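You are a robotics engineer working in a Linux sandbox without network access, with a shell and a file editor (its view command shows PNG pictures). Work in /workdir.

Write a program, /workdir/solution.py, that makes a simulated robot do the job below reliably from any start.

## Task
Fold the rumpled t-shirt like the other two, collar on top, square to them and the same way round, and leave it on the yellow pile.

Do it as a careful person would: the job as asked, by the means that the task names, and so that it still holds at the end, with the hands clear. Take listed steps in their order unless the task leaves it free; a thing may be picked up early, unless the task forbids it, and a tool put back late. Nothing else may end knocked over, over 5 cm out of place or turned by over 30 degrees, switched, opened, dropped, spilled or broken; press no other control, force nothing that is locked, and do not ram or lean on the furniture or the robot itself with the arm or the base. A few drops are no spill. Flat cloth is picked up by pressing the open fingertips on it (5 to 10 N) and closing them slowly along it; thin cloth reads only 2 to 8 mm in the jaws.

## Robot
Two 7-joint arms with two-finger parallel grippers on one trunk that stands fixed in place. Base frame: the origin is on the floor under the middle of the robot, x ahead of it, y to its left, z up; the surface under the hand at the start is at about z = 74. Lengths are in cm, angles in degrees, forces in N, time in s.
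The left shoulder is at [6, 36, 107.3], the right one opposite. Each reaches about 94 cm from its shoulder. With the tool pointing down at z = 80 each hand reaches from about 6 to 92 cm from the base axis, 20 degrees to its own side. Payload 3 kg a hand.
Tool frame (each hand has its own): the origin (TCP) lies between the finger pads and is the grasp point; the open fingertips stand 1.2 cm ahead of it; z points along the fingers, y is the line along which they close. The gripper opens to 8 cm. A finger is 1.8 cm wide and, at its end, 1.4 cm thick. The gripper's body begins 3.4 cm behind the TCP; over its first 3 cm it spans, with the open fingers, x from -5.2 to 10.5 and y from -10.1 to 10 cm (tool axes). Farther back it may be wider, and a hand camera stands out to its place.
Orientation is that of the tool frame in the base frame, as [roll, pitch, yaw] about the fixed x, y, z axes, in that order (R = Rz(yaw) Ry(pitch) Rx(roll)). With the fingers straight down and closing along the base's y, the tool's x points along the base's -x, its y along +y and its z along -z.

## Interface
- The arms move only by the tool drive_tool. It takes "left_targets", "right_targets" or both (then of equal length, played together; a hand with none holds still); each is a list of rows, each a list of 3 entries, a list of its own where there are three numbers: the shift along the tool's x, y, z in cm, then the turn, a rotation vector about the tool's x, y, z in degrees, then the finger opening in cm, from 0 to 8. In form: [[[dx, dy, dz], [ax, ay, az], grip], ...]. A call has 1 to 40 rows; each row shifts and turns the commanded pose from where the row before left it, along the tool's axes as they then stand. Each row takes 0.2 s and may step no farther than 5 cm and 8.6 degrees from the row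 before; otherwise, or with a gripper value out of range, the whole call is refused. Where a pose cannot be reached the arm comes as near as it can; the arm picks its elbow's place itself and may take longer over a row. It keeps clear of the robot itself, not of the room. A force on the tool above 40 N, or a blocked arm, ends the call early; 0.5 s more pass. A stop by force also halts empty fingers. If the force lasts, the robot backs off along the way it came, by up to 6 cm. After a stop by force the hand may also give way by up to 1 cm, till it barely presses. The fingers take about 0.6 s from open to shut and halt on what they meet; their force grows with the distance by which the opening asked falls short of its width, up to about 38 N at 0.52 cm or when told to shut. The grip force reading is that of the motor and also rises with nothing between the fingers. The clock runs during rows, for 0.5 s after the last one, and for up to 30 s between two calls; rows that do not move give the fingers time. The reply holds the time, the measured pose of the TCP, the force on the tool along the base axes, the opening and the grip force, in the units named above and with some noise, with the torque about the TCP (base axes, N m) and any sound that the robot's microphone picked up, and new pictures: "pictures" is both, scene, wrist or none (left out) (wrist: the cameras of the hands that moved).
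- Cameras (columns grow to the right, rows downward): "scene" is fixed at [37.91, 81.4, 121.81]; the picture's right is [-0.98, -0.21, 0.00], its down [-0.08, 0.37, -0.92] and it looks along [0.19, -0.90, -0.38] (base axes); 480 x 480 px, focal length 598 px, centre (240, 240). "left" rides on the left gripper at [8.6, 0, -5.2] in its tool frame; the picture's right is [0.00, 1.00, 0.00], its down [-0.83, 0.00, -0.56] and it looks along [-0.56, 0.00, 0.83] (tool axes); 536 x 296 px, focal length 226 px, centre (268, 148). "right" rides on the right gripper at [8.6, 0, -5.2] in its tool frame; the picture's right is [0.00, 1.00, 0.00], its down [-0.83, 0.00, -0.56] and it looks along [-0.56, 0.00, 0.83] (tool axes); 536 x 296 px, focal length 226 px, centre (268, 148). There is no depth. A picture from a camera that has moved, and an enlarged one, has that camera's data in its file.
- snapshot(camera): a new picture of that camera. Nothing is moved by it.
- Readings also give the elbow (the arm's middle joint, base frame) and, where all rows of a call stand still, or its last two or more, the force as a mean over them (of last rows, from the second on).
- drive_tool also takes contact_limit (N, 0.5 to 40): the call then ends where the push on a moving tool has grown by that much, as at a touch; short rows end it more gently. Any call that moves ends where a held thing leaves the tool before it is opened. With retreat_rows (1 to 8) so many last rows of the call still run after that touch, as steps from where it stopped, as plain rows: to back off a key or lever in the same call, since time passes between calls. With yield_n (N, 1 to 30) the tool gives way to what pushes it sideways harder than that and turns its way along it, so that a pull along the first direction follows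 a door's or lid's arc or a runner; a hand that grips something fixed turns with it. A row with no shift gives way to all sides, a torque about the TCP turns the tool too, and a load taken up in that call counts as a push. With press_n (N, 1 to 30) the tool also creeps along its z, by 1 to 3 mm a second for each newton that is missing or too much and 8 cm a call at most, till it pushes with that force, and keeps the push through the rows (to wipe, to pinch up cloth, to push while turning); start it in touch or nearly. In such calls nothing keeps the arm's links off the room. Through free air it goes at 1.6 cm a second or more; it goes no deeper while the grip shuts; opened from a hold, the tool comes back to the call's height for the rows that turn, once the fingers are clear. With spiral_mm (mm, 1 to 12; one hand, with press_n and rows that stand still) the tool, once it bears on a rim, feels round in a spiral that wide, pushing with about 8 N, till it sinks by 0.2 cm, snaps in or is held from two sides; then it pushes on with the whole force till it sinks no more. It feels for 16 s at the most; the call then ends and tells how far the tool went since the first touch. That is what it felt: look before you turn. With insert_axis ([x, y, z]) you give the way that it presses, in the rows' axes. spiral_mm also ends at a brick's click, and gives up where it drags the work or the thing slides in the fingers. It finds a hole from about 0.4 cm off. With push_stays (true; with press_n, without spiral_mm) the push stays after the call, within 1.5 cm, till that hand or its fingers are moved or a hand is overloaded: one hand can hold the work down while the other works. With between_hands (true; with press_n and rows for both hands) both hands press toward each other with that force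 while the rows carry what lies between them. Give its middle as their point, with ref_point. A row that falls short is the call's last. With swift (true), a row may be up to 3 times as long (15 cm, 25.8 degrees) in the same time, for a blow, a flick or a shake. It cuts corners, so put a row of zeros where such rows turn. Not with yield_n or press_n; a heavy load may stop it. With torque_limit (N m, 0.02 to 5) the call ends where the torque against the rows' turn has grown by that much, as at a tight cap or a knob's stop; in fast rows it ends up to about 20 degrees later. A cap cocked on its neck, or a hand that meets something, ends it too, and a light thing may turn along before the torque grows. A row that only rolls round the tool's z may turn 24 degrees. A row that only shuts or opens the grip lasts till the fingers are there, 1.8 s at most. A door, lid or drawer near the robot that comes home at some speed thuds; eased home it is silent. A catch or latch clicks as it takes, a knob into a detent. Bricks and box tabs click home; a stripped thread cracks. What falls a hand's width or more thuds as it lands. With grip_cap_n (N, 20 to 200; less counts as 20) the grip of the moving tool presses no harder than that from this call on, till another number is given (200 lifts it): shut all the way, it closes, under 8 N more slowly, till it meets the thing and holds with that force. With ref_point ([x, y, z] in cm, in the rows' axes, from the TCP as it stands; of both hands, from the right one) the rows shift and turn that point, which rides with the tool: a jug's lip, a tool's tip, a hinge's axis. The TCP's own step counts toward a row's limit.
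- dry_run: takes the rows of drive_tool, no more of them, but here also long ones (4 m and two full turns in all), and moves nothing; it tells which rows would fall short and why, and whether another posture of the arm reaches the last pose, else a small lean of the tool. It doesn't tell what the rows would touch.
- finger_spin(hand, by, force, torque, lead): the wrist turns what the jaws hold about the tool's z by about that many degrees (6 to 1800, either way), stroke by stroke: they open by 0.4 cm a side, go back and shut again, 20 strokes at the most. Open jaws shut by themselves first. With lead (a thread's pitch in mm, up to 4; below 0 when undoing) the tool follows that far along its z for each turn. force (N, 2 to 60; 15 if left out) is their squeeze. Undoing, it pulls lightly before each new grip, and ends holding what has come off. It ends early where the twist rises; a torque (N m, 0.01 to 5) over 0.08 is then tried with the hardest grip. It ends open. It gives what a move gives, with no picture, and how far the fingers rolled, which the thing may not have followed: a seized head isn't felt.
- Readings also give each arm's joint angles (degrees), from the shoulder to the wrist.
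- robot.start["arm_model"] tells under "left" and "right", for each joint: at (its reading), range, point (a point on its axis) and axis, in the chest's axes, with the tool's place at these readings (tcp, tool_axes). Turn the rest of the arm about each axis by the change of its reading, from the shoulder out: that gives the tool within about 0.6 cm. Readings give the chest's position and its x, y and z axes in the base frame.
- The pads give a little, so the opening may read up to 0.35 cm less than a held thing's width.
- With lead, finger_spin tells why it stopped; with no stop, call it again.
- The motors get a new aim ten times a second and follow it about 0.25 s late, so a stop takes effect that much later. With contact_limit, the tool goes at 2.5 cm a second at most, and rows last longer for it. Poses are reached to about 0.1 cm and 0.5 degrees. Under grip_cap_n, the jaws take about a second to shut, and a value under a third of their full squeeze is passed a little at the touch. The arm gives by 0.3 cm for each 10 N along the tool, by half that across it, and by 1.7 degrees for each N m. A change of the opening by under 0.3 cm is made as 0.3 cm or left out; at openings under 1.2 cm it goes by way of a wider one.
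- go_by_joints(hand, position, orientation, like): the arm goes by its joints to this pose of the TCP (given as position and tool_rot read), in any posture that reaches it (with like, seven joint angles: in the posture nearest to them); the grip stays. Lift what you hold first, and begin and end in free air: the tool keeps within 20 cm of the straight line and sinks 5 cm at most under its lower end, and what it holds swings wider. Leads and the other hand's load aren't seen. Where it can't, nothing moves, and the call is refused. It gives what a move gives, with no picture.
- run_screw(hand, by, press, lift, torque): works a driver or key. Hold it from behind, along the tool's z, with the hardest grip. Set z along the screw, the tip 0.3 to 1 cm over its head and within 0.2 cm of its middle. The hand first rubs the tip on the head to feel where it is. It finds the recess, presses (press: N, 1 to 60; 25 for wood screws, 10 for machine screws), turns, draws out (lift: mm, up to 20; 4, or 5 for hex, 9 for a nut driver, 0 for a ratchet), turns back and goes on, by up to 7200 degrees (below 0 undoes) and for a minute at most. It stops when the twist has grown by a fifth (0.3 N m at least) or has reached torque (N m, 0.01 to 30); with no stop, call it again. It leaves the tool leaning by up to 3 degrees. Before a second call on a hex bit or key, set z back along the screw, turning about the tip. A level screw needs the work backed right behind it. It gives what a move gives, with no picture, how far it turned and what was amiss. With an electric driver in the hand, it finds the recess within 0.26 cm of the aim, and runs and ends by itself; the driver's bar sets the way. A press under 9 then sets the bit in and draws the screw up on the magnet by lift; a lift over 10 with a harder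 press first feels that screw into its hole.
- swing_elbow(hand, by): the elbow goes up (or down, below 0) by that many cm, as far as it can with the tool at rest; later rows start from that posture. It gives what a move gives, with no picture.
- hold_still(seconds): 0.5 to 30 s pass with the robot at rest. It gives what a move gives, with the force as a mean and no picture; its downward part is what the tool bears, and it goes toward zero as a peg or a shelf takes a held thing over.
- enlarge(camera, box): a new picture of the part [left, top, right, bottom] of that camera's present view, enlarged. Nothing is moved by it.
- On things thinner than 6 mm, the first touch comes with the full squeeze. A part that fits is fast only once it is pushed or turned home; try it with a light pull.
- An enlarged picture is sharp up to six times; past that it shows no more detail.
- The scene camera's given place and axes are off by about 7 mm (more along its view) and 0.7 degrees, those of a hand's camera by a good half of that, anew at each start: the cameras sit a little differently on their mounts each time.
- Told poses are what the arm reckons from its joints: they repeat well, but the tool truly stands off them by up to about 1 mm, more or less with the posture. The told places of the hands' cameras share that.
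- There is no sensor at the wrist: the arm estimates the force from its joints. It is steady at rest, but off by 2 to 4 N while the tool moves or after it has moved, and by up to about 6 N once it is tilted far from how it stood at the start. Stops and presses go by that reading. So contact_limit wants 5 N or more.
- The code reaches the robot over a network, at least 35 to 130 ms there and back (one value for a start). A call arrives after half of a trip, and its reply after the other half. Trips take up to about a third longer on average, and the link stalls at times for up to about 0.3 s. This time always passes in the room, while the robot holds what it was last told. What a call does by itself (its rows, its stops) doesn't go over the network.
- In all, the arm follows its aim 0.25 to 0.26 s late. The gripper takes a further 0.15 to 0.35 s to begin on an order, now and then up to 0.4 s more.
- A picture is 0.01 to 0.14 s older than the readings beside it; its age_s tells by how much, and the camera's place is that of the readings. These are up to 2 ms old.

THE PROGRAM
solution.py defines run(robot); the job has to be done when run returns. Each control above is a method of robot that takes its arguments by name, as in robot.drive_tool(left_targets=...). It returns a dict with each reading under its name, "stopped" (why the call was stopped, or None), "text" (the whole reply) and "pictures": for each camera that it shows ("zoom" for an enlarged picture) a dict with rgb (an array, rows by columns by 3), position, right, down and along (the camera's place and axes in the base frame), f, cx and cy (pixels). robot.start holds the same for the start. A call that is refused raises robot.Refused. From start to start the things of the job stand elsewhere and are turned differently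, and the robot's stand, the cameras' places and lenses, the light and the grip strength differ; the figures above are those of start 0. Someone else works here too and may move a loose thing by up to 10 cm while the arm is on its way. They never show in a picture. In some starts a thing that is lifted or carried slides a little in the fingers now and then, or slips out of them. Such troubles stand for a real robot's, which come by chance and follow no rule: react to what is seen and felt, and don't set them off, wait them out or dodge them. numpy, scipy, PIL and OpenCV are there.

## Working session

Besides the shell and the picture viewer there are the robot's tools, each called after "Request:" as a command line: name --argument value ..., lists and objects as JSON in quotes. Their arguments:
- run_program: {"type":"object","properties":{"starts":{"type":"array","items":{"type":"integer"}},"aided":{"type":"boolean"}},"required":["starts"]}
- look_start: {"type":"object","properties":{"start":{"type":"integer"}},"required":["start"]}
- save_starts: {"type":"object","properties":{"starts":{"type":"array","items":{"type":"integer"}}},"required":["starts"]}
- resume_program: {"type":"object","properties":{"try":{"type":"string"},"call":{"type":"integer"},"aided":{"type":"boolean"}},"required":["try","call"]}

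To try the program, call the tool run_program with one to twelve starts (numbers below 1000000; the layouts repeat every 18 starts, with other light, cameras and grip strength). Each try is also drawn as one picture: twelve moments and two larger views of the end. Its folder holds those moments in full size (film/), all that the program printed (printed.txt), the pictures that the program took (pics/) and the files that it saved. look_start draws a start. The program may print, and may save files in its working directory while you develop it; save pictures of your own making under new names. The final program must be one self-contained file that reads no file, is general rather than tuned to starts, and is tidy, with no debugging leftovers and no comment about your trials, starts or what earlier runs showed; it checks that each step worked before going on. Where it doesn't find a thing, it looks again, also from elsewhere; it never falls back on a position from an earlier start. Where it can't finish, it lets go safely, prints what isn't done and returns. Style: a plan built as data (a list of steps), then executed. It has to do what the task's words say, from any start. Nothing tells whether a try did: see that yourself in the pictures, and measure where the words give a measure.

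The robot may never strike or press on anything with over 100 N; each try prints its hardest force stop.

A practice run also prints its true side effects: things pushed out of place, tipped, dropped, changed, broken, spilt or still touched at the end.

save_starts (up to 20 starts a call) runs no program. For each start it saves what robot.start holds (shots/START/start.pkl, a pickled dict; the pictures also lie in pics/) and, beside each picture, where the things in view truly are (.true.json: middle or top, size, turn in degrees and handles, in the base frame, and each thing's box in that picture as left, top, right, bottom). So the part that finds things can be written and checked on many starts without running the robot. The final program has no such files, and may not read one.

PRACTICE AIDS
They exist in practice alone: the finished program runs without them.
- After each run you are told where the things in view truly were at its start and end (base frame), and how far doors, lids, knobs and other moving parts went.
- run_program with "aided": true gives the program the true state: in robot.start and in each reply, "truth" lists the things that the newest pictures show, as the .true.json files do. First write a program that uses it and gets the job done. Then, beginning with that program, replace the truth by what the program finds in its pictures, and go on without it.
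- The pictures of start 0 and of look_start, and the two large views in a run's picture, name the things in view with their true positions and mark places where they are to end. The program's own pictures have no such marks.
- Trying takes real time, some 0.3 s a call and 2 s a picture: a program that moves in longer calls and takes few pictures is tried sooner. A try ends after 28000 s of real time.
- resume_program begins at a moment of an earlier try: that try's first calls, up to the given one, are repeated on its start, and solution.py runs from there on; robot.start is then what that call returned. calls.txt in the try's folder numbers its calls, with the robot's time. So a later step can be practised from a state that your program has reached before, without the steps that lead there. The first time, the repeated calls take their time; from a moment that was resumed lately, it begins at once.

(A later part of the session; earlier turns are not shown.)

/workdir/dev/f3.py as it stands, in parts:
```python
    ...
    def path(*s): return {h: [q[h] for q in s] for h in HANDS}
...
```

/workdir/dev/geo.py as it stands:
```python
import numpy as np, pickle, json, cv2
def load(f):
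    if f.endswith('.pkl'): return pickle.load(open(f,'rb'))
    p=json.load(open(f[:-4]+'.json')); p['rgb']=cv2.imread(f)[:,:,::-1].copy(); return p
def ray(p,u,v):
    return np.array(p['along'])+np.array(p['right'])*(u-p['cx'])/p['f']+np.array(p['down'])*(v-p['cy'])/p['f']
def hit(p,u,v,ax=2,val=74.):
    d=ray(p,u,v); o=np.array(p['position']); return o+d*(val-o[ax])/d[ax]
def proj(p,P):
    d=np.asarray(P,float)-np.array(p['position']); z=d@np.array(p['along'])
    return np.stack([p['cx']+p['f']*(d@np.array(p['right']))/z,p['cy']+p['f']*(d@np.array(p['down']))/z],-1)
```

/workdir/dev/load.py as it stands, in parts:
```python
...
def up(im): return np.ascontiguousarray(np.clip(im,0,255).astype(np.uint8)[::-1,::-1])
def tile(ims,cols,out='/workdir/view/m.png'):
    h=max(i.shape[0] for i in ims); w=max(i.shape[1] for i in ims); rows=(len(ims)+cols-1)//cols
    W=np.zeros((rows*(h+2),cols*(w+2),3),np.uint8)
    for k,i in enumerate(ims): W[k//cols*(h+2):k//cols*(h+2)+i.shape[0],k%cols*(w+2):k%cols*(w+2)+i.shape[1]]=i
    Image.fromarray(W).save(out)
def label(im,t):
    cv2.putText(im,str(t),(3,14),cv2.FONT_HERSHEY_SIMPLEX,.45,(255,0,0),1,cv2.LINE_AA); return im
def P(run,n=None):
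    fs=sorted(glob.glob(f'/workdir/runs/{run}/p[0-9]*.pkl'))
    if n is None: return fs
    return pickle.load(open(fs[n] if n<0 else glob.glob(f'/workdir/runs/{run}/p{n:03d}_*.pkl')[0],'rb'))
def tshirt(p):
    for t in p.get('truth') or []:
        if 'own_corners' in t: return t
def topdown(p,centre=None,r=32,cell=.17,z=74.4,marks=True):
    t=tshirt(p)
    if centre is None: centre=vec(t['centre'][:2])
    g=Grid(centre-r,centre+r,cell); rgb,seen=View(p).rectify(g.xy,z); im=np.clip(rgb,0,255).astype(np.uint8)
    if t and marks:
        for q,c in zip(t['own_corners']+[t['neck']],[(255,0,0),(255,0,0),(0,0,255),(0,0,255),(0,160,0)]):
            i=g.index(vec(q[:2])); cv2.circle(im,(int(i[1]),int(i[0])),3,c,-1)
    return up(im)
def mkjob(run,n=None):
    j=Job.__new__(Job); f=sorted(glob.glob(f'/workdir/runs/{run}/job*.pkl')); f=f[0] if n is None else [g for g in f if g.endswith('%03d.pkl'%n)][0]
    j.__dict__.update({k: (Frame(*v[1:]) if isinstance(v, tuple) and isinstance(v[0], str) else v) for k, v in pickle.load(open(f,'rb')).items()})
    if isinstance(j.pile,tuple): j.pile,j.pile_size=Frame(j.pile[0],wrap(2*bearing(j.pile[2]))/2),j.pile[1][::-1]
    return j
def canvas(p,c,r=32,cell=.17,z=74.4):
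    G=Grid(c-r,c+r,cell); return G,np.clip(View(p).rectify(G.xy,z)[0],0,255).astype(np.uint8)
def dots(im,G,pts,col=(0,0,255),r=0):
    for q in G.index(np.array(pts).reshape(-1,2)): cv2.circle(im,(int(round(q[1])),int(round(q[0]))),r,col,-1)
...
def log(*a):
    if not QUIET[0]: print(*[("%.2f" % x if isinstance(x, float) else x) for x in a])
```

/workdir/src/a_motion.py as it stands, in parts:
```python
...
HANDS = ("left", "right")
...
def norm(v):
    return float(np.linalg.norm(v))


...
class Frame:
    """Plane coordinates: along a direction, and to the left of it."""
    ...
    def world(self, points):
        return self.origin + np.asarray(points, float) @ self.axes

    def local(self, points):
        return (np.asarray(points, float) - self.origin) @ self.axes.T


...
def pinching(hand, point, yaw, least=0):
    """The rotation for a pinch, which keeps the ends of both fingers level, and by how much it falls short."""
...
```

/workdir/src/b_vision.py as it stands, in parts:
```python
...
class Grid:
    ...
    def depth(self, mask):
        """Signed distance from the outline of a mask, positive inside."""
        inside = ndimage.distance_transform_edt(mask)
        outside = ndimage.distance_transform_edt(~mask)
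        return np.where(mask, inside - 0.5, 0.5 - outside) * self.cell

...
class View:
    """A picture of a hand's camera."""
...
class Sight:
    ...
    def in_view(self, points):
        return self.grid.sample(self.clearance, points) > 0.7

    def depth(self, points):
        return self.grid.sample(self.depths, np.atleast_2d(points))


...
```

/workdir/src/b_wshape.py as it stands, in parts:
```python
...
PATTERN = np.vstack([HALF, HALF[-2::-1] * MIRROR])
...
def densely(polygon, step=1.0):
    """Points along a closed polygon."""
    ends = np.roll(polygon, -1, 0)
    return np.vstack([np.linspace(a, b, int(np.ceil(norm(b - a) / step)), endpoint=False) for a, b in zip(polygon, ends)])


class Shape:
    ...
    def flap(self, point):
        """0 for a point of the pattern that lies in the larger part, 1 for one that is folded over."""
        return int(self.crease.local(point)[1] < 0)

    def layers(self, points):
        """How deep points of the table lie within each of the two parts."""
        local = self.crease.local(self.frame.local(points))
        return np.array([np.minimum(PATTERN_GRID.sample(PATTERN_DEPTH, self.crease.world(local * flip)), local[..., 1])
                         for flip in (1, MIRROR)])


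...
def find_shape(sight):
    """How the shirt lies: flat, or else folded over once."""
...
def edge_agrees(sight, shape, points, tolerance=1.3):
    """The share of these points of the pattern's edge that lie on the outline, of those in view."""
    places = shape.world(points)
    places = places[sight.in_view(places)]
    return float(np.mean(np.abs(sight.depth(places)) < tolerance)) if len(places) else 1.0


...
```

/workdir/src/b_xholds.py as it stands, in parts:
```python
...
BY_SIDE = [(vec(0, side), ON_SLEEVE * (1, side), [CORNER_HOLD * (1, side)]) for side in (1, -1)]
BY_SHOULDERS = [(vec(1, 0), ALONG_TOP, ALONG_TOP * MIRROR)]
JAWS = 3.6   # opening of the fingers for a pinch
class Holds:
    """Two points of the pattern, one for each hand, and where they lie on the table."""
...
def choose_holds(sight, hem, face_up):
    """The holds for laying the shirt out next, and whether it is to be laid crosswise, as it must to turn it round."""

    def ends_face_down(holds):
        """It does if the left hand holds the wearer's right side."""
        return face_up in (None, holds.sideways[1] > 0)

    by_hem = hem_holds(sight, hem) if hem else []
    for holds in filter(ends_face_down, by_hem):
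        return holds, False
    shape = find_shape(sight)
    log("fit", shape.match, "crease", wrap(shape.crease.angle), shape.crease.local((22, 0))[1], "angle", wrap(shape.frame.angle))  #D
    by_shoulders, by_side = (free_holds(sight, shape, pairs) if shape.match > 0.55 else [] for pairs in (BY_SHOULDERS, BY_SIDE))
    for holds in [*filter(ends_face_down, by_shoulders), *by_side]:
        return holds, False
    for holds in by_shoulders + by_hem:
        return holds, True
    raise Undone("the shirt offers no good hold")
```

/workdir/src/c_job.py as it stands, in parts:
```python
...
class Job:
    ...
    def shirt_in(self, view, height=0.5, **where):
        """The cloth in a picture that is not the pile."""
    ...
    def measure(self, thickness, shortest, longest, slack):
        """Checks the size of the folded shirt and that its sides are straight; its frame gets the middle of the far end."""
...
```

View /workdir/view/m.png

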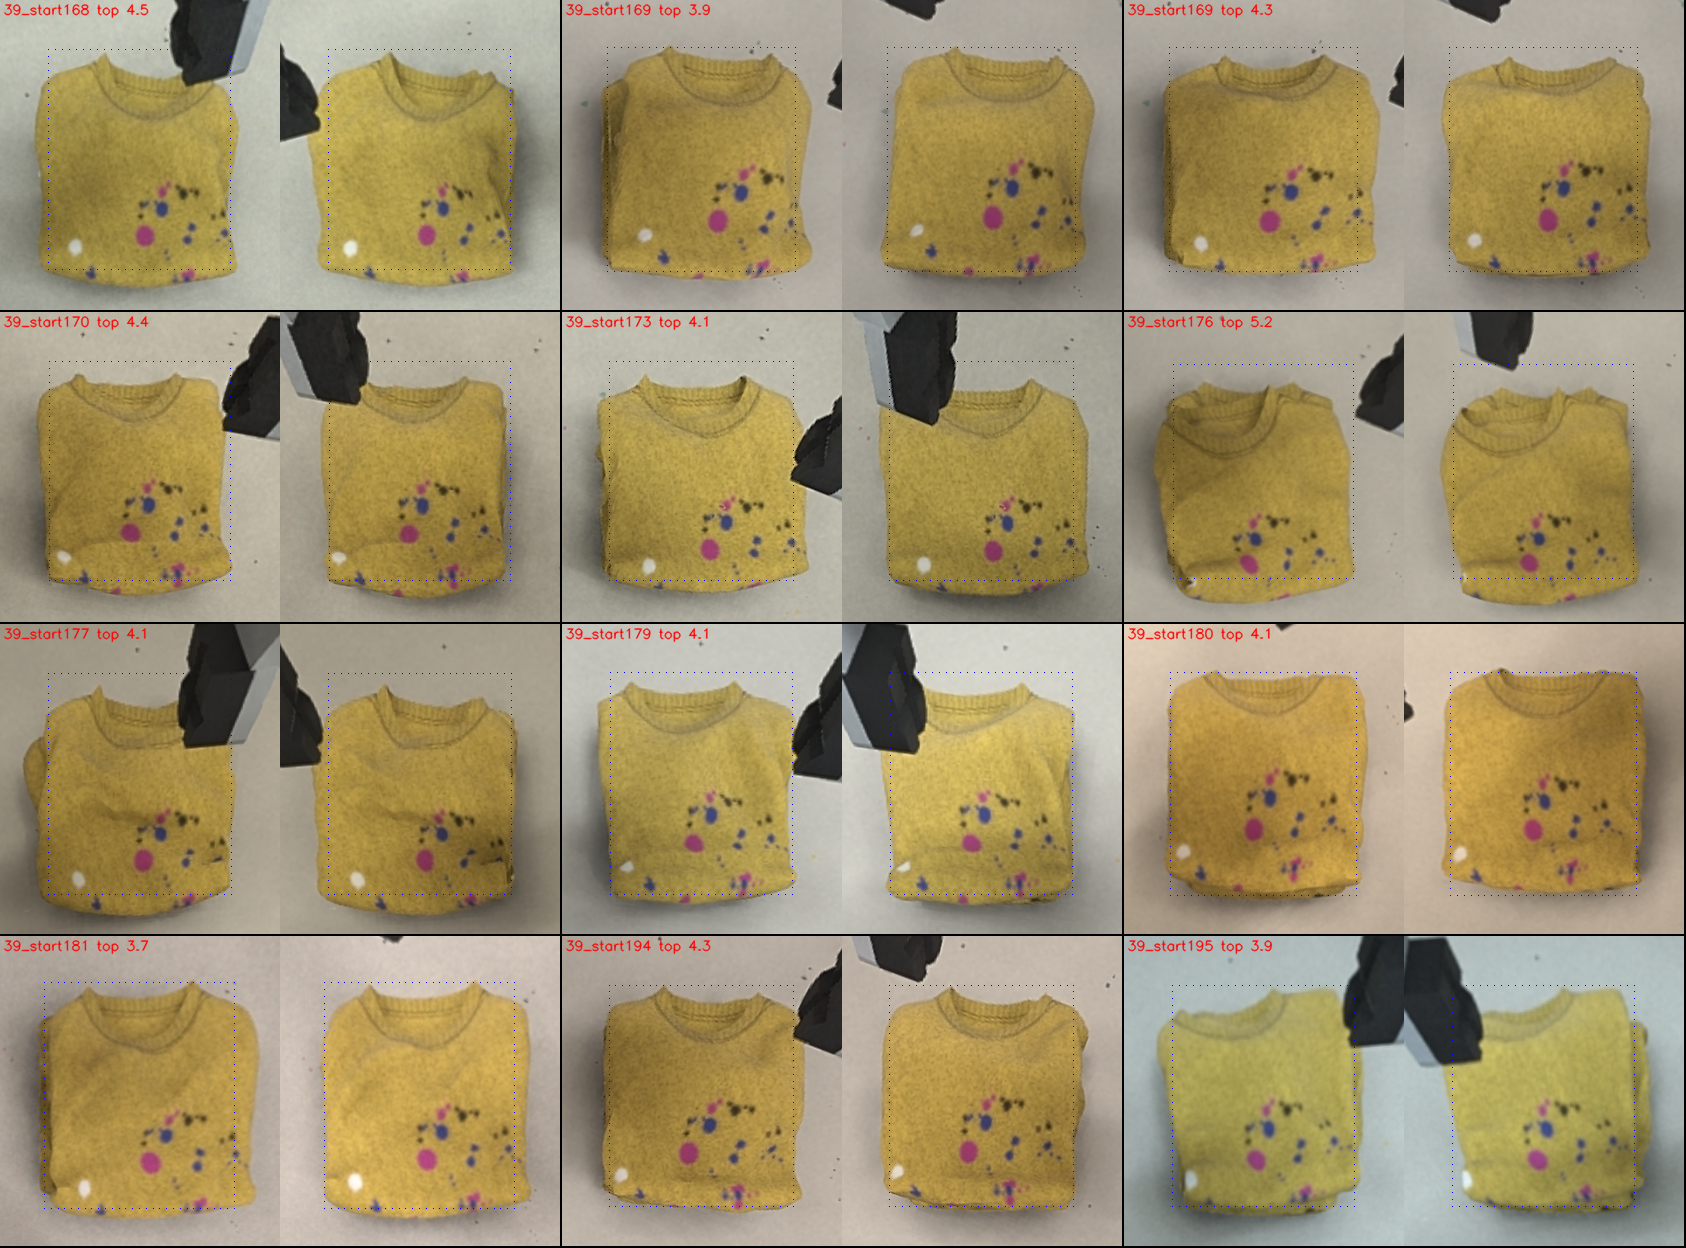

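```bash
cd /workdir && cat > dev/t14.py <<'EOF'
# lateral neck offset along the way: flat (in shirt frame), strip, packet, final
exec(open('/workdir/dev/load.py').read()); QUIET[0]=1; ims=[]
for run in sys.argv[1:]:
  for d in sorted(glob.glob(f'/workdir/runs/{run}_*'),key=lambda d:int(d.split('start')[1])):
    r=os.path.basename(d); L=open(d+'/log.txt').read()
    for m in re.finditer(r'STEP check how it lies.*?PILE #(\d+).*?PILE #(\d+)',L,re.S):
        pre=L[:m.start()]
        pl=re.findall(r'^pile \[(.*?)\] (\S+) \[(.*?)\]',pre,re.M)[-1]; pile=Frame([float(x) for x in pl[0].split()],float(pl[1]))
        def show(step): 
            i=pre.rfind('STEP '+step); return int(re.search(r'SHOW #(\d+)',pre[i:]).group(1))
        n0=int(re.findall(r'SHOW #(\d+)',pre[:pre.rfind('STEP fold one side')])[-1]); n1,n2,n3=show('check that fold'),show('check the width'),show('check the size')
        j1,j3=mkjob(r,n1),mkjob(r,n3); T=lambda n:tshirt(P(r,n))
        sh=j1.shirt; strip=j3.folded
        j=mkjob(r,n3); sight=j.shirt_in(View(P(r,n3)),1.5); j.overview=lambda *a:sight
        try: j.measure(1.5,0,99,9)
        except Exception as e: print(e)
        pk=j.folded
        hem=np.array(T(n0)['own_corners'])[:2,:2]
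        print(r,'near %.0f first %d'%(j.near,j1.first),'flat v %.1f'%-sh.local(T(n0)['neck'][:2])[1],'hemmid %.1f'%-sh.local(hem.mean(0))[1],'| f1 %.1f'%-sh.local(T(n1)['neck'][:2])[1],'| f2 %.1f'%-sh.local(T(n2)['neck'][:2])[1],
              'strip %.1f'%strip.local(T(n2)['neck'][:2])[1],'(w %.1f)'%j3.width,'packet %.1f'%pk.local(T(n3)['neck'][:2])[1],'final',pile.local(T(int(m.group(2)))['neck'][:2]), 'pile %.0f'%pile.angle)
        if os.environ.get('IM'):
            for n in (n0,n2,n3): ims.append(label(topdown(P(r,n),sh.world((21,0)),26,.2),r[4:]))
if ims: tile(ims,6)
EOF
python3 dev/t14.py 036 037; IM=1 python3 dev/t14.py 039
```

```text
036_start74 near 35 first 1 flat v 0.5 hemmid 0.4 | f1 0.2 | f2 0.2 strip 1.4 (w 19.8) packet 0.8 final [10.6  1.5] pile 33
036_start81 near 40 first 1 flat v -0.5 hemmid -0.8 | f1 -0.6 | f2 -0.5 strip -0.6 (w 19.6) packet -0.6 final [11.3 -1.7] pile 5
036_start82 near 30 first 1 flat v -0.3 hemmid 0.1 | f1 -0.4 | f2 -0.1 strip -1.2 (w 18.3) packet -1.5 final [11.1 -1.9] pile 4
036_start85 near 40 first 1 flat v -0.1 hemmid 0.4 | f1 0.1 | f2 0.4 strip 0.7 (w 19.4) packet 0.2 final [10.3 -0.3] pile 4
036_start87 near 44 first 1 flat v -0.5 hemmid 0.7 | f1 -0.5 | f2 -0.3 strip 0.2 (w 18.4) packet 0.3 final [8.1 2.1] pile -7
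036_start88 near 30 first 1 flat v 0.4 hemmid 0.8 | f1 0.2 | f2 0.2 strip 1.2 (w 19.2) packet 0.5 final [11.7 -0.1] pile 23
036_start105 near 45 first 1 flat v 0.8 hemmid 0.3 | f1 0.8 | f2 0.6 strip 1.9 (w 18.6) packet 1.1 final [10.1  1.6] pile -7
036_start111 near 36 first 1 flat v -0.2 hemmid 0.3 | f1 -0.2 | f2 0.0 strip -1.2 (w 18.6) packet -1.2 final [11.4 -1.1] pile 30
037_start117 near 40 first 1 flat v 0.3 hemmid -0.4 | f1 0.2 | f2 0.3 strip 0.3 (w 18.6) packet 0.1 final [7.9 0.1] pile 8
037_start118 near 30 first 1 flat v 0.3 hemmid -0.3 | f1 0.2 | f2 0.4 strip 0.8 (w 18.5) packet 0.0 final [11.1  1.4] pile 7
037_start120 near 35 first 1 flat v 0.4 hemmid 0.5 | f1 0.5 | f2 0.4 strip 0.6 (w 18.6) packet 0.0 final [12.   0.1] pile 7
037_start123 near 46 first 1 flat v -1.0 hemmid 0.4 | f1 -1.1 | f2 -0.9 strip -1.1 (w 18.5) packet -0.7 final [10.2 -2. ] pile -5
037_start128 near 36 first 1 flat v 0.2 hemmid 0.3 | f1 0.1 | f2 0.0 strip 0.6 (w 18.7) packet 0.2 final [10.4 -0.3] pile 32
037_start129 near 36 first 1 flat v 0.0 hemmid 0.2 | f1 0.1 | f2 0.3 strip 0.4 (w 18.5) packet -0.0 final [10.2 -0.3] pile 29
037_start143 near 45 first 1 flat v 1.2 hemmid 0.2 | f1 1.0 | f2 1.0 strip 1.3 (w 18.6) packet 0.8 final [8.8 1.5] pile 6
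037_start147 near 35 first 1 flat v 0.3 hemmid 0.3 | f1 0.2 | f2 0.4 strip 1.2 (w 19.3) packet 1.0 final [12.1  0.9] pile 30
037_start165 near 36 first 1 flat v 0.3 hemmid 0.8 | f1 0.1 | f2 0.2 strip 0.8 (w 19.3) packet 0.9 final [11.8  1.2] pile 30
039_start168 near 30 first 1 flat v -0.4 hemmid -0.5 | f1 -0.4 | f2 -0.2 strip -0.8 (w 18.9) packet -1.0 final [10.1 -1.7] pile -16
039_start169 near 35 first 1 flat v -0.5 hemmid -0.2 | f1 -0.6 | f2 -0.5 strip -1.4 (w 19.8) packet -1.1 final [10.5 -2.4] pile 24
039_start169 near 35 first 1 flat v -0.9 hemmid -0.3 | f1 -1.0 | f2 -0.9 strip -2.0 (w 19.4) packet -2.3 final [ 9.6 -1.4] pile 24
039_start170 near 40 first 1 flat v -1.3 hemmid -0.2 | f1 -1.4 | f2 -0.8 strip -1.1 (w 18.4) packet -1.3 final [10.   0.7] pile 10
039_start173 near 45 first 1 flat v 0.7 hemmid 0.2 | f1 0.5 | f2 0.4 strip 0.2 (w 18.7) packet -0.1 final [10.3  0.2] pile 22
039_start176 near 26 first 1 flat v 0.4 hemmid 1.4 | f1 0.4 | f2 0.5 strip 1.3 (w 18.1) packet 1.4 final [7.7 3.5] pile 20
039_start177 near 46 first 1 flat v 0.4 hemmid -0.1 | f1 -0.0 | f2 -0.3 strip 0.1 (w 18.8) packet -0.5 final [ 9.  -1.6] pile -5
039_start179 near 45 first 1 flat v 0.8 hemmid 0.2 | f1 0.6 | f2 1.1 strip 0.0 (w 18.4) packet 0.1 final [10.6  1.7] pile 8
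039_start180 near 31 first 1 flat v -0.8 hemmid 0.2 | f1 -0.9 | f2 -0.7 strip 0.0 (w 19.8) packet -0.1 final [10.5 -1.1] pile -31
039_start181 near 30 first 1 flat v -0.4 hemmid 0.4 | f1 -0.5 | f2 -0.4 strip 0.1 (w 19.2) packet -0.7 final [10.3 -0.1] pile 29
039_start194 near 25 first 1 flat v -0.5 hemmid -0.7 | f1 -0.5 | f2 -0.3 strip -0.4 (w 18.9) packet -0.4 final [10.5 -2.1] pile 21
039_start195 near 45 first 1 flat v 0.0 hemmid 0.4 | f1 -0.2 | f2 0.0 strip 0.7 (w 17.3) packet -0.3 final [9.  3.6] pile -5
```

View /workdir/view/m.png

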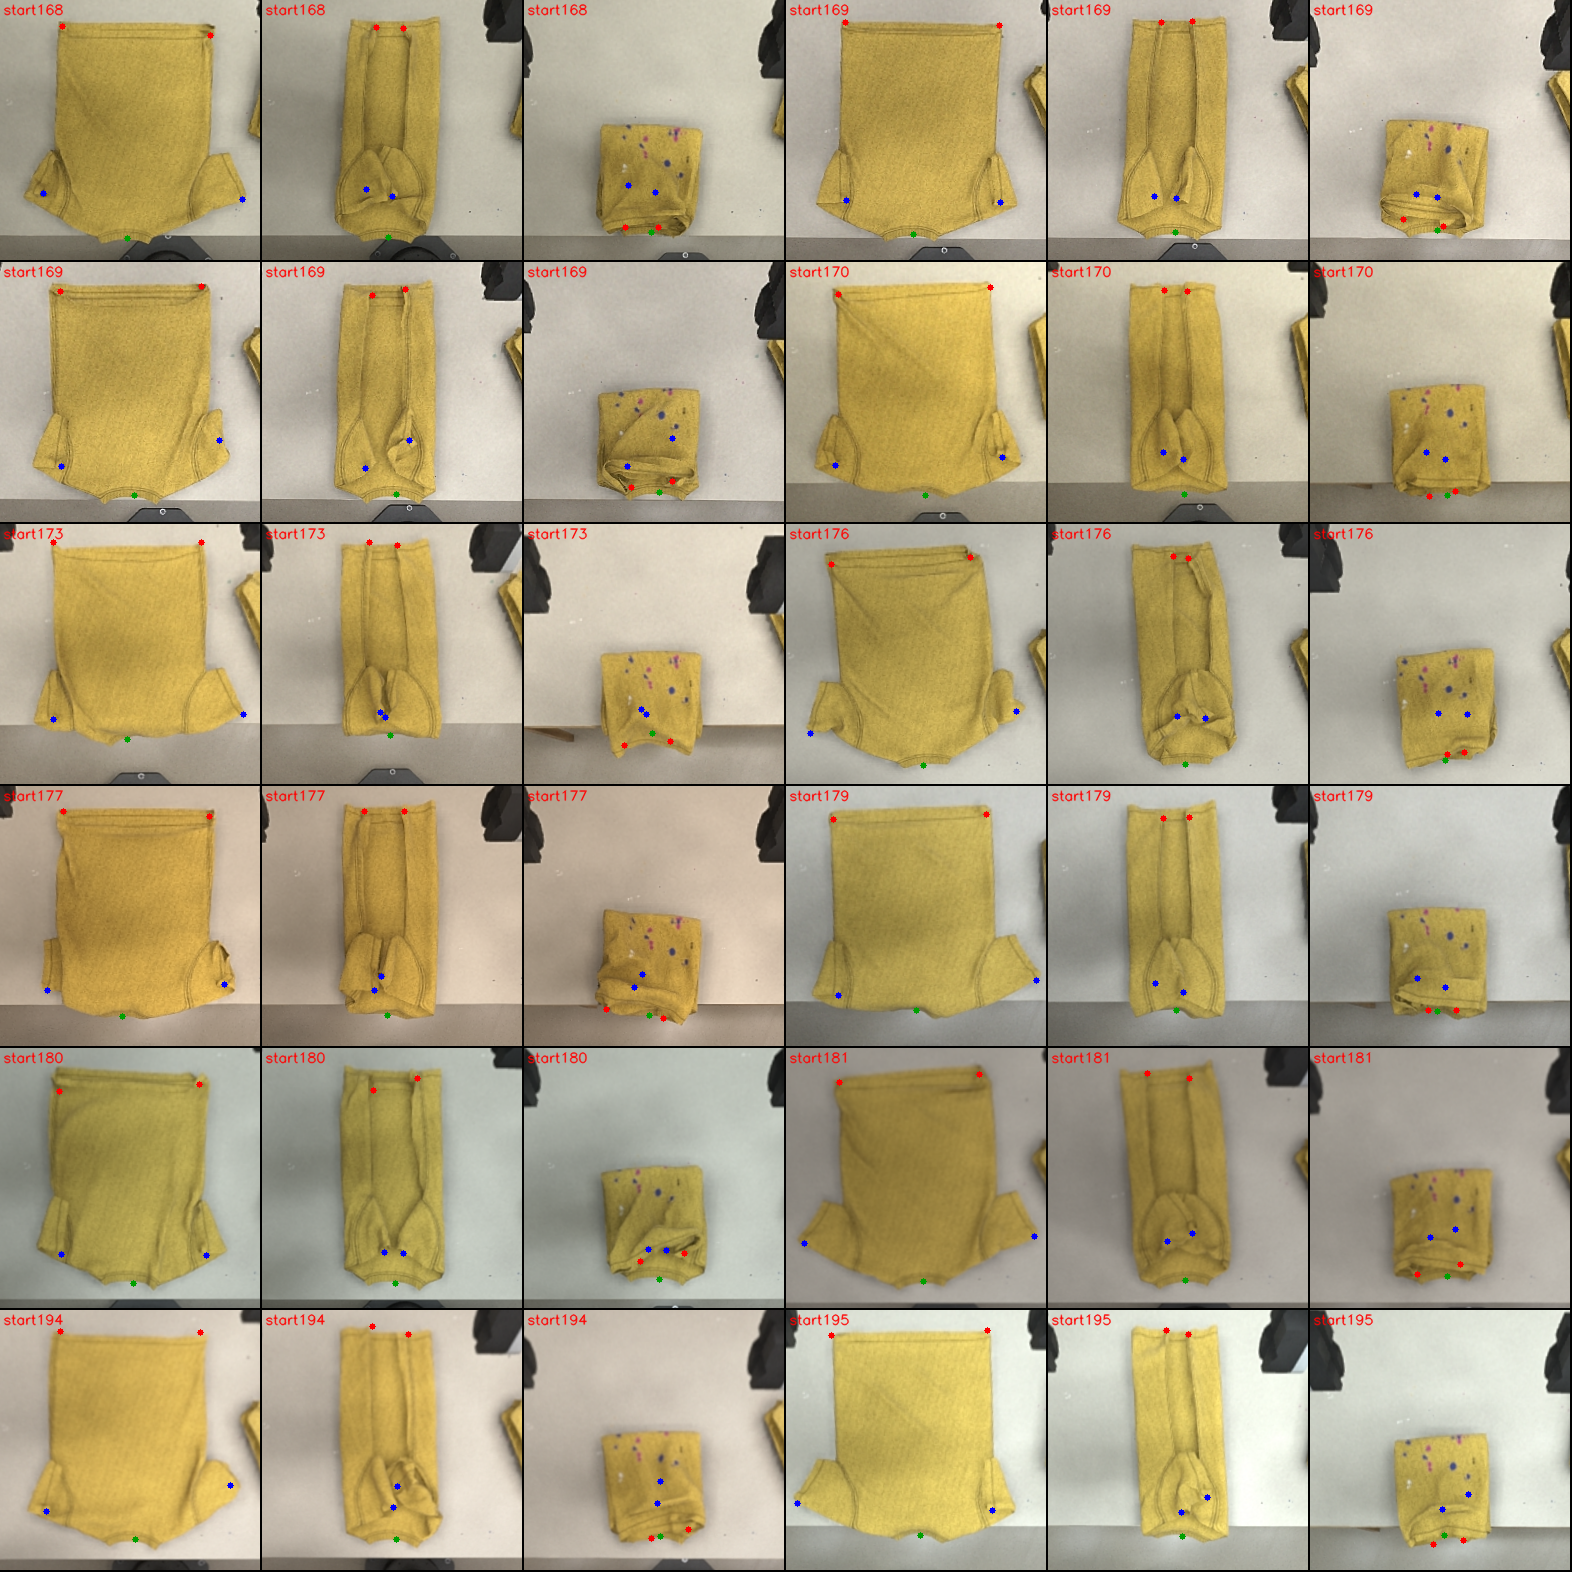

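```bash
cd /workdir && grep -n -B9 -A6 "passed its limit at 5" runs/039_start173/log.txt runs/039_start195/log.txt | cut -d/ -f2- | cut -c1-250; grep -B8 "SETBACK #87" runs/039_start195/log.txt | cut -c1-300; cat > dev/t15.py <<'EOF'
# the pictures at "no good hold"
exec(open('/workdir/dev/load.py').read()); QUIET[0]=1; ims=[]
for run in sys.argv[1:]:
  for d in sorted(glob.glob(f'/workdir/runs/{run}_*'),key=lambda d:int(d.split('start')[1])):
    r=os.path.basename(d); L=open(d+'/log.txt').read()
    for m in re.finditer(r'no good hold',L):
        pre=L[:m.start()]; n=int(re.findall(r'SHOW #(\d+)',pre)[-1]); seg=pre[pre.rfind('STEP'):]
        j=mkjob(r,n); p=P(r,n); sight=j.shirt_in(View(p)); sh=find_shape(sight)
        G,im=canvas(p,sight.points.mean(0),32,.2); dots(im,G,sh.world(densely(PATTERN)))
        t=tshirt(p)
        for q,c in zip(t['own_corners']+[t['neck']],[(255,0,0),(255,0,0),(0,0,255),(0,0,255),(0,160,0)]): dots(im,G,q[:2],c,3)
        ims.append(label(up(im),'%s #%d lays %d m %.2f'%(r.replace('_start',' '),n,len(re.findall(r'^lay ',seg,re.M)),sh.match)))
tile(ims,5)
EOF
python3 dev/t15.py 036 037 039
```

```text
039_start173/log.txt-206-shape hem None None up None
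039_start173/log.txt-207-fit 0.92 crease 132.93 -4.16 angle -43.30
039_start173/log.txt-208-lay [1. 0.] {'left': array([30.8, 22.3]), 'right': array([39.1, -8.6])} {'left': array([53.5, 22.7]), 'right': array([68.3, -5.7])} {'left': -47.448258426336864, 'right': 132.55174157366315} turn 27.52 to [50.2  4.3] 0
039_start173/log.txt-209-   touch #214 t 355.00 l [53.52, 22.78, 75.5] Fz1.5 w3.54 g0.1 r [68.46, -5.81, 75.44] Fz1.2 w3.61 g0.4
039_start173/log.txt-210-   hold #215 t 357.90 l [53.55, 22.74, 76.81] Fz0.2 w0.42 g7.6 r [68.44, -5.86, 76.75] Fz-1.1 w0.44 g31.0
039_start173/log.txt-211-   hold #216 t 359.20 l [53.56, 22.74, 76.82] Fz0.2 w0.35 g31.1 r [68.44, -5.85, 76.76] Fz-1.1 w0.44 g31.1
039_start173/log.txt-212-   !! #218 ['right hand out of reach, approached as far as the arm can: row 1']
039_start173/log.txt-213-   hold #218 t 363.40 l [42.22, 28.03, 108.5] Fz1.1 w0.35 g30.6 r [42.33, -5.86, 116.8] Fz-2.6 w0.42 g31.2
039_start173/log.txt-214-   hold #219 t 367.40 l [79.17, 28.08, 76.48] Fz1.4 w0.35 g31.0 r [87.15, -6.07, 76.83] Fz0.4 w0.42 g30.6
039_start173/log.txt:215:   !! #221 ['stopped in row 11 (right hand): the force on the tool passed its limit at 50 N (the readings are from after the stop); the commanded pose is now the measured one']
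039_start173/log.txt-216-   TRUE #224 [[53.9, -12.1, 74.2], [49.8, 18.5, 75.2], [82.1, 29.4, 75.0], [80.3, -13.4, 76.5]] neck [89.0, 6.1, 76.5] open 0.86 top 76.80
039_start173/log.txt-217-SHOW #224 380.00
039_start173/log.txt-218-hem fill 1.01
039_start173/log.txt-219-print 0.00
039_start173/log.txt-220-shape hem [51.9  3.5] 6 up False
039_start173/log.txt-221-fit 0.82 crease -81.19 18.38 angle -0.88
--
039_start195/log.txt-139-hem fill 0.82
039_start195/log.txt-140-shape hem None None up None
039_start195/log.txt-141-fit 0.95 crease 136.16 -4.40 angle -45.32
039_start195/log.txt-142-lay [1. 0.] {'left': array([30.8, 22.3]), 'right': array([39.7, -7. ])} {'left': array([52.7, 11.1]), 'right': array([ 68. , -15.4])} {'left': -43.00965411380917, 'right': 136.99034588619085} turn 30.09 to [50.2  3.6] 0
039_start195/log.txt-143-   touch #147 t 244.60 l [52.36, 10.69, 75.57] Fz-0.2 w3.57 g0.1 r [68.0, -15.31, 75.52] Fz1.5 w3.57 g0.0
039_start195/log.txt-144-   hold #148 t 247.10 l [52.35, 10.68, 76.82] Fz-0.1 w0.38 g7.6 r [67.97, -15.34, 76.84] Fz0.0 w0.41 g27.7
039_start195/log.txt-145-   hold #149 t 248.20 l [52.36, 10.67, 76.81] Fz-0.4 w0.32 g28.1 r [67.98, -15.34, 76.82] Fz-0.4 w0.41 g28.3
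039_start195/log.txt-146-   hold #150 t 251.10 l [42.11, 27.46, 108.42] Fz-0.5 w0.32 g27.7 r [42.03, -4.45, 117.22] Fz-1.2 w0.41 g28.0
039_start195/log.txt-147-   hold #151 t 255.10 l [79.33, 27.27, 76.6] Fz-2.1 w0.32 g28.0 r [87.71, -5.42, 76.61] Fz-2.0 w0.41 g28.0
039_start195/log.txt:148:   !! #153 ['stopped in row 11 (right hand): the force on the tool passed its limit at 58 N (the readings are from after the stop); the commanded pose is now the measured one']
039_start195/log.txt-149-   !! #154 ['right hand out of reach, approached as far as the arm can: row 9 (row 9: joint 5, 6 at its end (1 is at the shoulder); short by 1.8 cm and 7.0 degrees)']
039_start195/log.txt-150-   !! #156 ['right hand out of reach, approached as far as the arm can: row 1 (row 1: joint 5, 6 at its end (1 is at the shoulder); short by 1.3 cm and 6.0 degrees)']
039_start195/log.txt-151-   !! #157 ['right hand out of reach, approached as far as the arm can: row 1 (row 1: joint 5, 6 at its end (1 is at the shoulder); short by 1.3 cm and 5.0 degrees)']
039_start195/log.txt-152-   TRUE #163 [[50.5, 19.7, 74.3], [55.1, -9.4, 74.2], [84.1, -17.1, 74.2], [78.5, 28.3, 75.4]] neck [83.1, 2.5, 74.6] open 0.78 top 76.70
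039_start195/log.txt-153-SHOW #163 276.90
039_start195/log.txt-154-hem fill 1.01
   TRUE #81 [[48.3, 25.7, 74.7], [79.0, 24.5, 74.7], [82.9, -11.4, 75.1], [41.8, -4.8, 69.3]] neck [58.0, -7.2, 75.5] open 0.78 top 78.10
PEEK #81 left
   TRUE #82 [[48.3, 25.7, 74.7], [79.0, 24.5, 74.7], [82.9, -11.4, 75.1], [41.8, -4.8, 69.3]] neck [58.0, -7.2, 75.5] open 0.78 top 78.10
PEEK #82 right
edge shift [array([0.9, 0.2]), array([0.6, 0.2])] short -3.49
   touch #85 t 141.10 l [78.08, 24.21, 75.57] Fz-0.4 w3.97 g0.0 r [50.54, 24.84, 75.68] Fz1.9 w3.97 g0.1
   hold #86 t 143.60 l [78.0, 22.19, 76.76] Fz-0.3 w0.35 g27.6 r [50.52, 22.83, 76.99] Fz-2.0 w0.35 g28.0
   !! #87 ['right hand out of reach, approached as far as the arm can: row 12 (row 12: the arm would meet the other arm; short by 2.0 cm and 0.0 degrees)']
SETBACK #87 Setback('a move did not arrive: out of reach')
```

View /workdir/view/m.png

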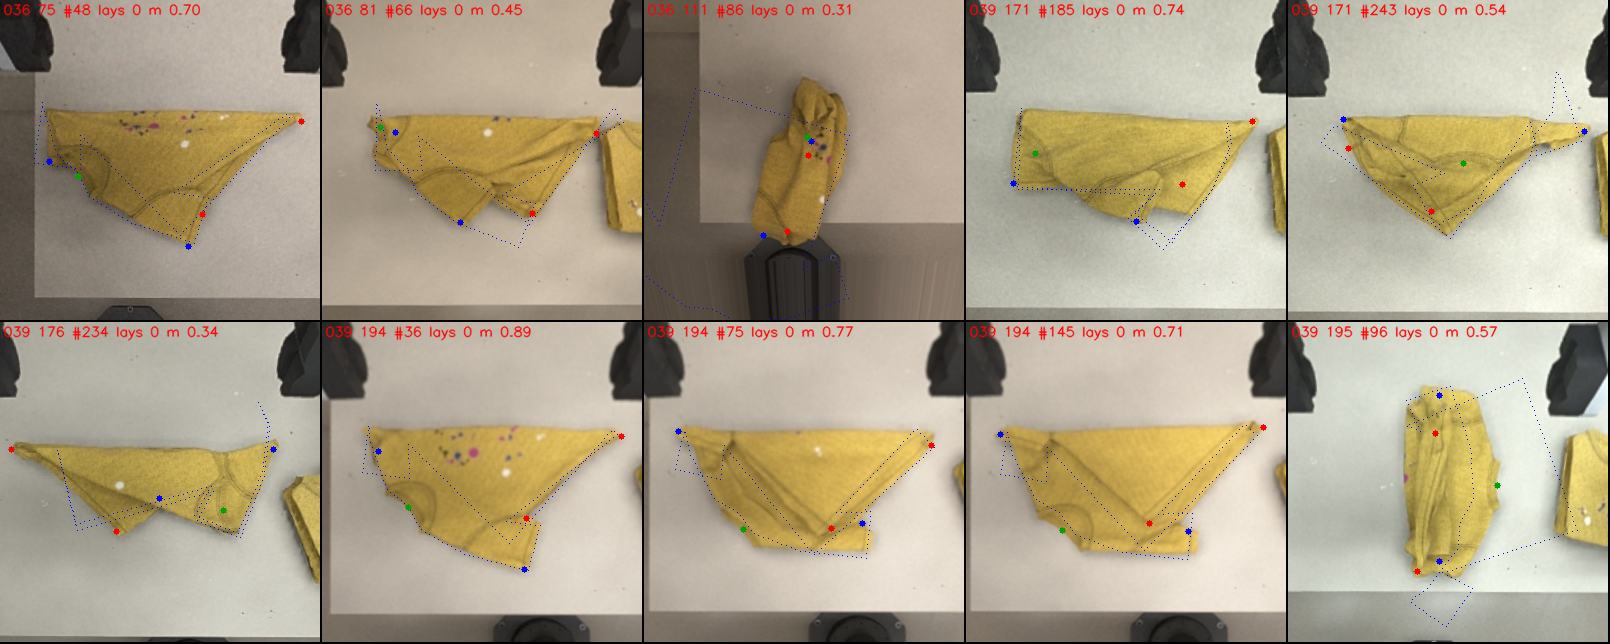

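```bash
cd /workdir && cat > dev/t16.py <<'EOF'
exec(open('/workdir/dev/load.py').read()); QUIET[0]=1
for r,n in (('039_start194',36),('039_start194',75),('039_start194',145),('036_start75',48),('039_start171',185)):
    j=mkjob(r,n); p=P(r,n); sight=j.shirt_in(View(p)); shape=find_shape(sight); print('==',r,n,shape.match)
    rim = densely(PATTERN)
    for up,*lists in BY_SHOULDERS+BY_SIDE:
        fr=[]
        for pts in lists:
            o=[]
            for point in pts:
                fingers = shape.world(point + np.outer(np.linspace(-0.6, 0.6, 5) * JAWS, up))
                c=(abs(shape.crease.local(point)[1]) > 3.5 , sight.in_view(fingers).all(), shape.layers(fingers)[1 - shape.flap(point)].max() < -0.3 , sight.depth(fingers[2])[0] > 0.3, edge_agrees(sight, shape, rim[np.linalg.norm(rim - point, axis=1) < 3.5], 1.6) > 0.6)
                o.append(''.join(k for k,x in zip('cvlde',c) if not x) or '+')
            print(up,' '.join(o)); fr.append([q for q,x in zip(pts,o) if x=='+'])
        for a,b in list(itertools.product(*fr))[:4]:
            for h in (Holds(shape,up,a,b),Holds(shape,up,b,a)):
                if abs(h.turn)<130: print('   ',a,b,'turn %.0f gap %.1f'%(h.turn,norm(h.places['left']-h.places['right'])),[ (h.places[k],round(pinching(k,h.places[k],h.yaws[k])[1],1)) for k in HANDS])
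EOF
python3 dev/t16.py
```

```text
== 039_start194 36 0.89171974522293
[1. 0.] + + + + + + + + + +
[1. 0.] lde l cl cld cl cl l l l l
[0. 1.] + + l
[0. 1.] cl
[ 0. -1.] lde cl le
[ 0. -1.] le
== 039_start194 75 0.7662337662337663
[1. 0.] de lde cl cl cl l l l l l
[1. 0.] + + + l l l l l + e
[0. 1.] lde cl le
[0. 1.] l
[ 0. -1.] + l ld
[ 0. -1.] c
== 039_start194 145 0.7142857142857143
[1. 0.] lde lde cl cl cl l l l l l
[1. 0.] + + + l l l + e e e
[0. 1.] lde cl le
[0. 1.] le
[ 0. -1.] + l ld
[ 0. -1.] c
== 036_start75 48 0.7012987012987013
[1. 0.] l l l l + + + + + +
[1. 0.] vd vld vld cvl cld cld cl l l l
[0. 1.] l + le
[0. 1.] cl
[ 0. -1.] vld vld le
[ 0. -1.] le
== 039_start171 185 0.7357142857142858
[1. 0.] lde lde l l l l l l le le
[1. 0.] lde lde lde l l l l l l l
[0. 1.] lde l lde
[0. 1.] l
[ 0. -1.] lde lde le
[ 0. -1.] l
```

```bash
cd /workdir && sed -n '/STEP fold one side/,/SETBACK #147/p' runs/039_start171/log.txt | cut -c1-220; cat > dev/t17.py <<'EOF'
exec(open('/workdir/dev/load.py').read()); QUIET[0]=1; ims=[]
r=sys.argv[1]; a,b=int(sys.argv[2]),int(sys.argv[3])
for f in P(r):
    n=int(os.path.basename(f)[1:4])
    if a<=n<=b: ims.append(label(np.ascontiguousarray(pickle.load(open(f,'rb'))['rgb']),os.path.basename(f)))
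tile(ims,3)
EOF
python3 dev/t17.py 039_start171 95 147
```

```text
STEP fold one side in #105 185.10
fold side 1 [ 78.  -13.1] [ 47.3 -20.1]
   TRUE #108 [[81.5, 19.7, 75.6], [79.6, -11.7, 75.2], [46.6, -18.7, 75.1], [45.3, 19.8, 75.3]] neck [38.6, 5.2, 73.1] open 0.97 top 75.90
PEEK #108 left
edge shift [array([0. , 0.8])] short -10.44
   touch #110 t 191.70 l [47.36, -18.88, 75.51] Fz0.8 w4.0 g0.1 r [57.1, -55.06, 91.97] Fz0.8 w4.0 g0.1
   hold #111 t 194.10 l [47.39, -16.79, 76.8] Fz-2.2 w0.26 g10.6 r [57.1, -55.05, 91.98] Fz0.3 w4.0 g0.1
   TRUE #114 [[81.5, 19.6, 75.6], [79.6, -11.6, 75.2], [47.4, -4.1, 82.3], [45.3, 19.8, 75.3]] neck [38.6, 5.1, 73.1] open 0.90 top 82.30
PEEK #114 right
edge shift [array([ 0.4, -0. ])] short -2.55
   touch #116 t 202.00 l [48.1, -4.04, 82.52] Fz-0.4 w0.26 g10.6 r [78.6, -12.62, 75.53] Fz1.9 w4.0 g0.1
   hold #117 t 204.50 l [48.1, -4.04, 82.52] Fz-0.2 w0.26 g10.6 r [78.58, -10.57, 76.84] Fz0.1 w0.24 g13.8
   hold #118 t 206.80 l [48.57, 6.89, 76.65] Fz-0.5 w0.26 g11.0 r [78.9, -1.53, 76.7] Fz0.9 w0.24 g14.7
STEP check that fold #124 216.20
   TRUE #126 [[82.0, 18.8, 75.5], [80.6, -0.2, 75.8], [48.5, 8.0, 76.6], [45.7, 19.7, 75.2]] neck [38.6, 5.2, 73.2] open 0.75 top 76.60
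SHOW #126 218.40
first fold [0.6 0.8 0.7 0.7 0.6 0.7 0.7 0.7 0.6 0.7 0.7] other side -15.82
STEP fold the other side in #126 218.40
fold side -1 [80.  18.7] [46.7 24.1]
   TRUE #129 [[82.0, 18.8, 75.5], [80.6, -0.2, 75.8], [48.5, 8.0, 76.6], [45.7, 19.7, 75.2]] neck [38.6, 5.2, 73.2] open 0.75 top 76.60
PEEK #129 right
edge shift [array([0.1, 1.2])] short -6.05
   touch #131 t 226.40 l [57.02, 58.95, 91.88] Fz-1.3 w3.96 g0.0 r [46.76, 24.8, 75.73] Fz1.2 w4.0 g0.1
   hold #132 t 228.80 l [57.03, 58.95, 91.88] Fz-1.5 w3.96 g0.1 r [46.7, 22.75, 76.95] Fz-1.1 w0.1 g0.0
   TRUE #135 [[82.0, 19.0, 75.4], [80.4, -0.1, 75.8], [48.6, 8.4, 76.5], [45.7, 19.9, 75.2]] neck [38.8, 5.7, 73.1] open 0.75 top 76.50
PEEK #135 left
edge shift [array([0.6, 0.7])] short -2.18
   touch #137 t 236.50 l [80.63, 18.97, 75.53] Fz0.3 w3.96 g0.0 r [46.11, 12.93, 81.33] Fz0.9 w0.1 g0.0
   hold #138 t 238.90 l [80.44, 16.98, 76.7] Fz-1.2 w0.24 g19.4 r [46.12, 12.92, 81.32] Fz1.4 w0.1 g0.0
   hold #139 t 241.80 l [79.87, 5.37, 76.78] Fz-0.6 w0.24 g19.1 r [45.73, 3.7, 76.65] Fz2.2 w0.1 g0.0
STEP check the width #145 250.40
   TRUE #147 [[81.1, 4.4, 75.8], [80.7, 0.3, 75.8], [49.5, 8.7, 76.4], [49.1, 19.8, 75.2]] neck [39.4, 6.8, 74.1] open 0.62 top 77.00
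SHOW #147 252.90
measure -2.07 [41.1 29.2] length 40.39 width 21.71 sides [-0.1 -4.4] [0.5 7.3]
SETBACK #147 Undone('the sides are not folded straight')
```

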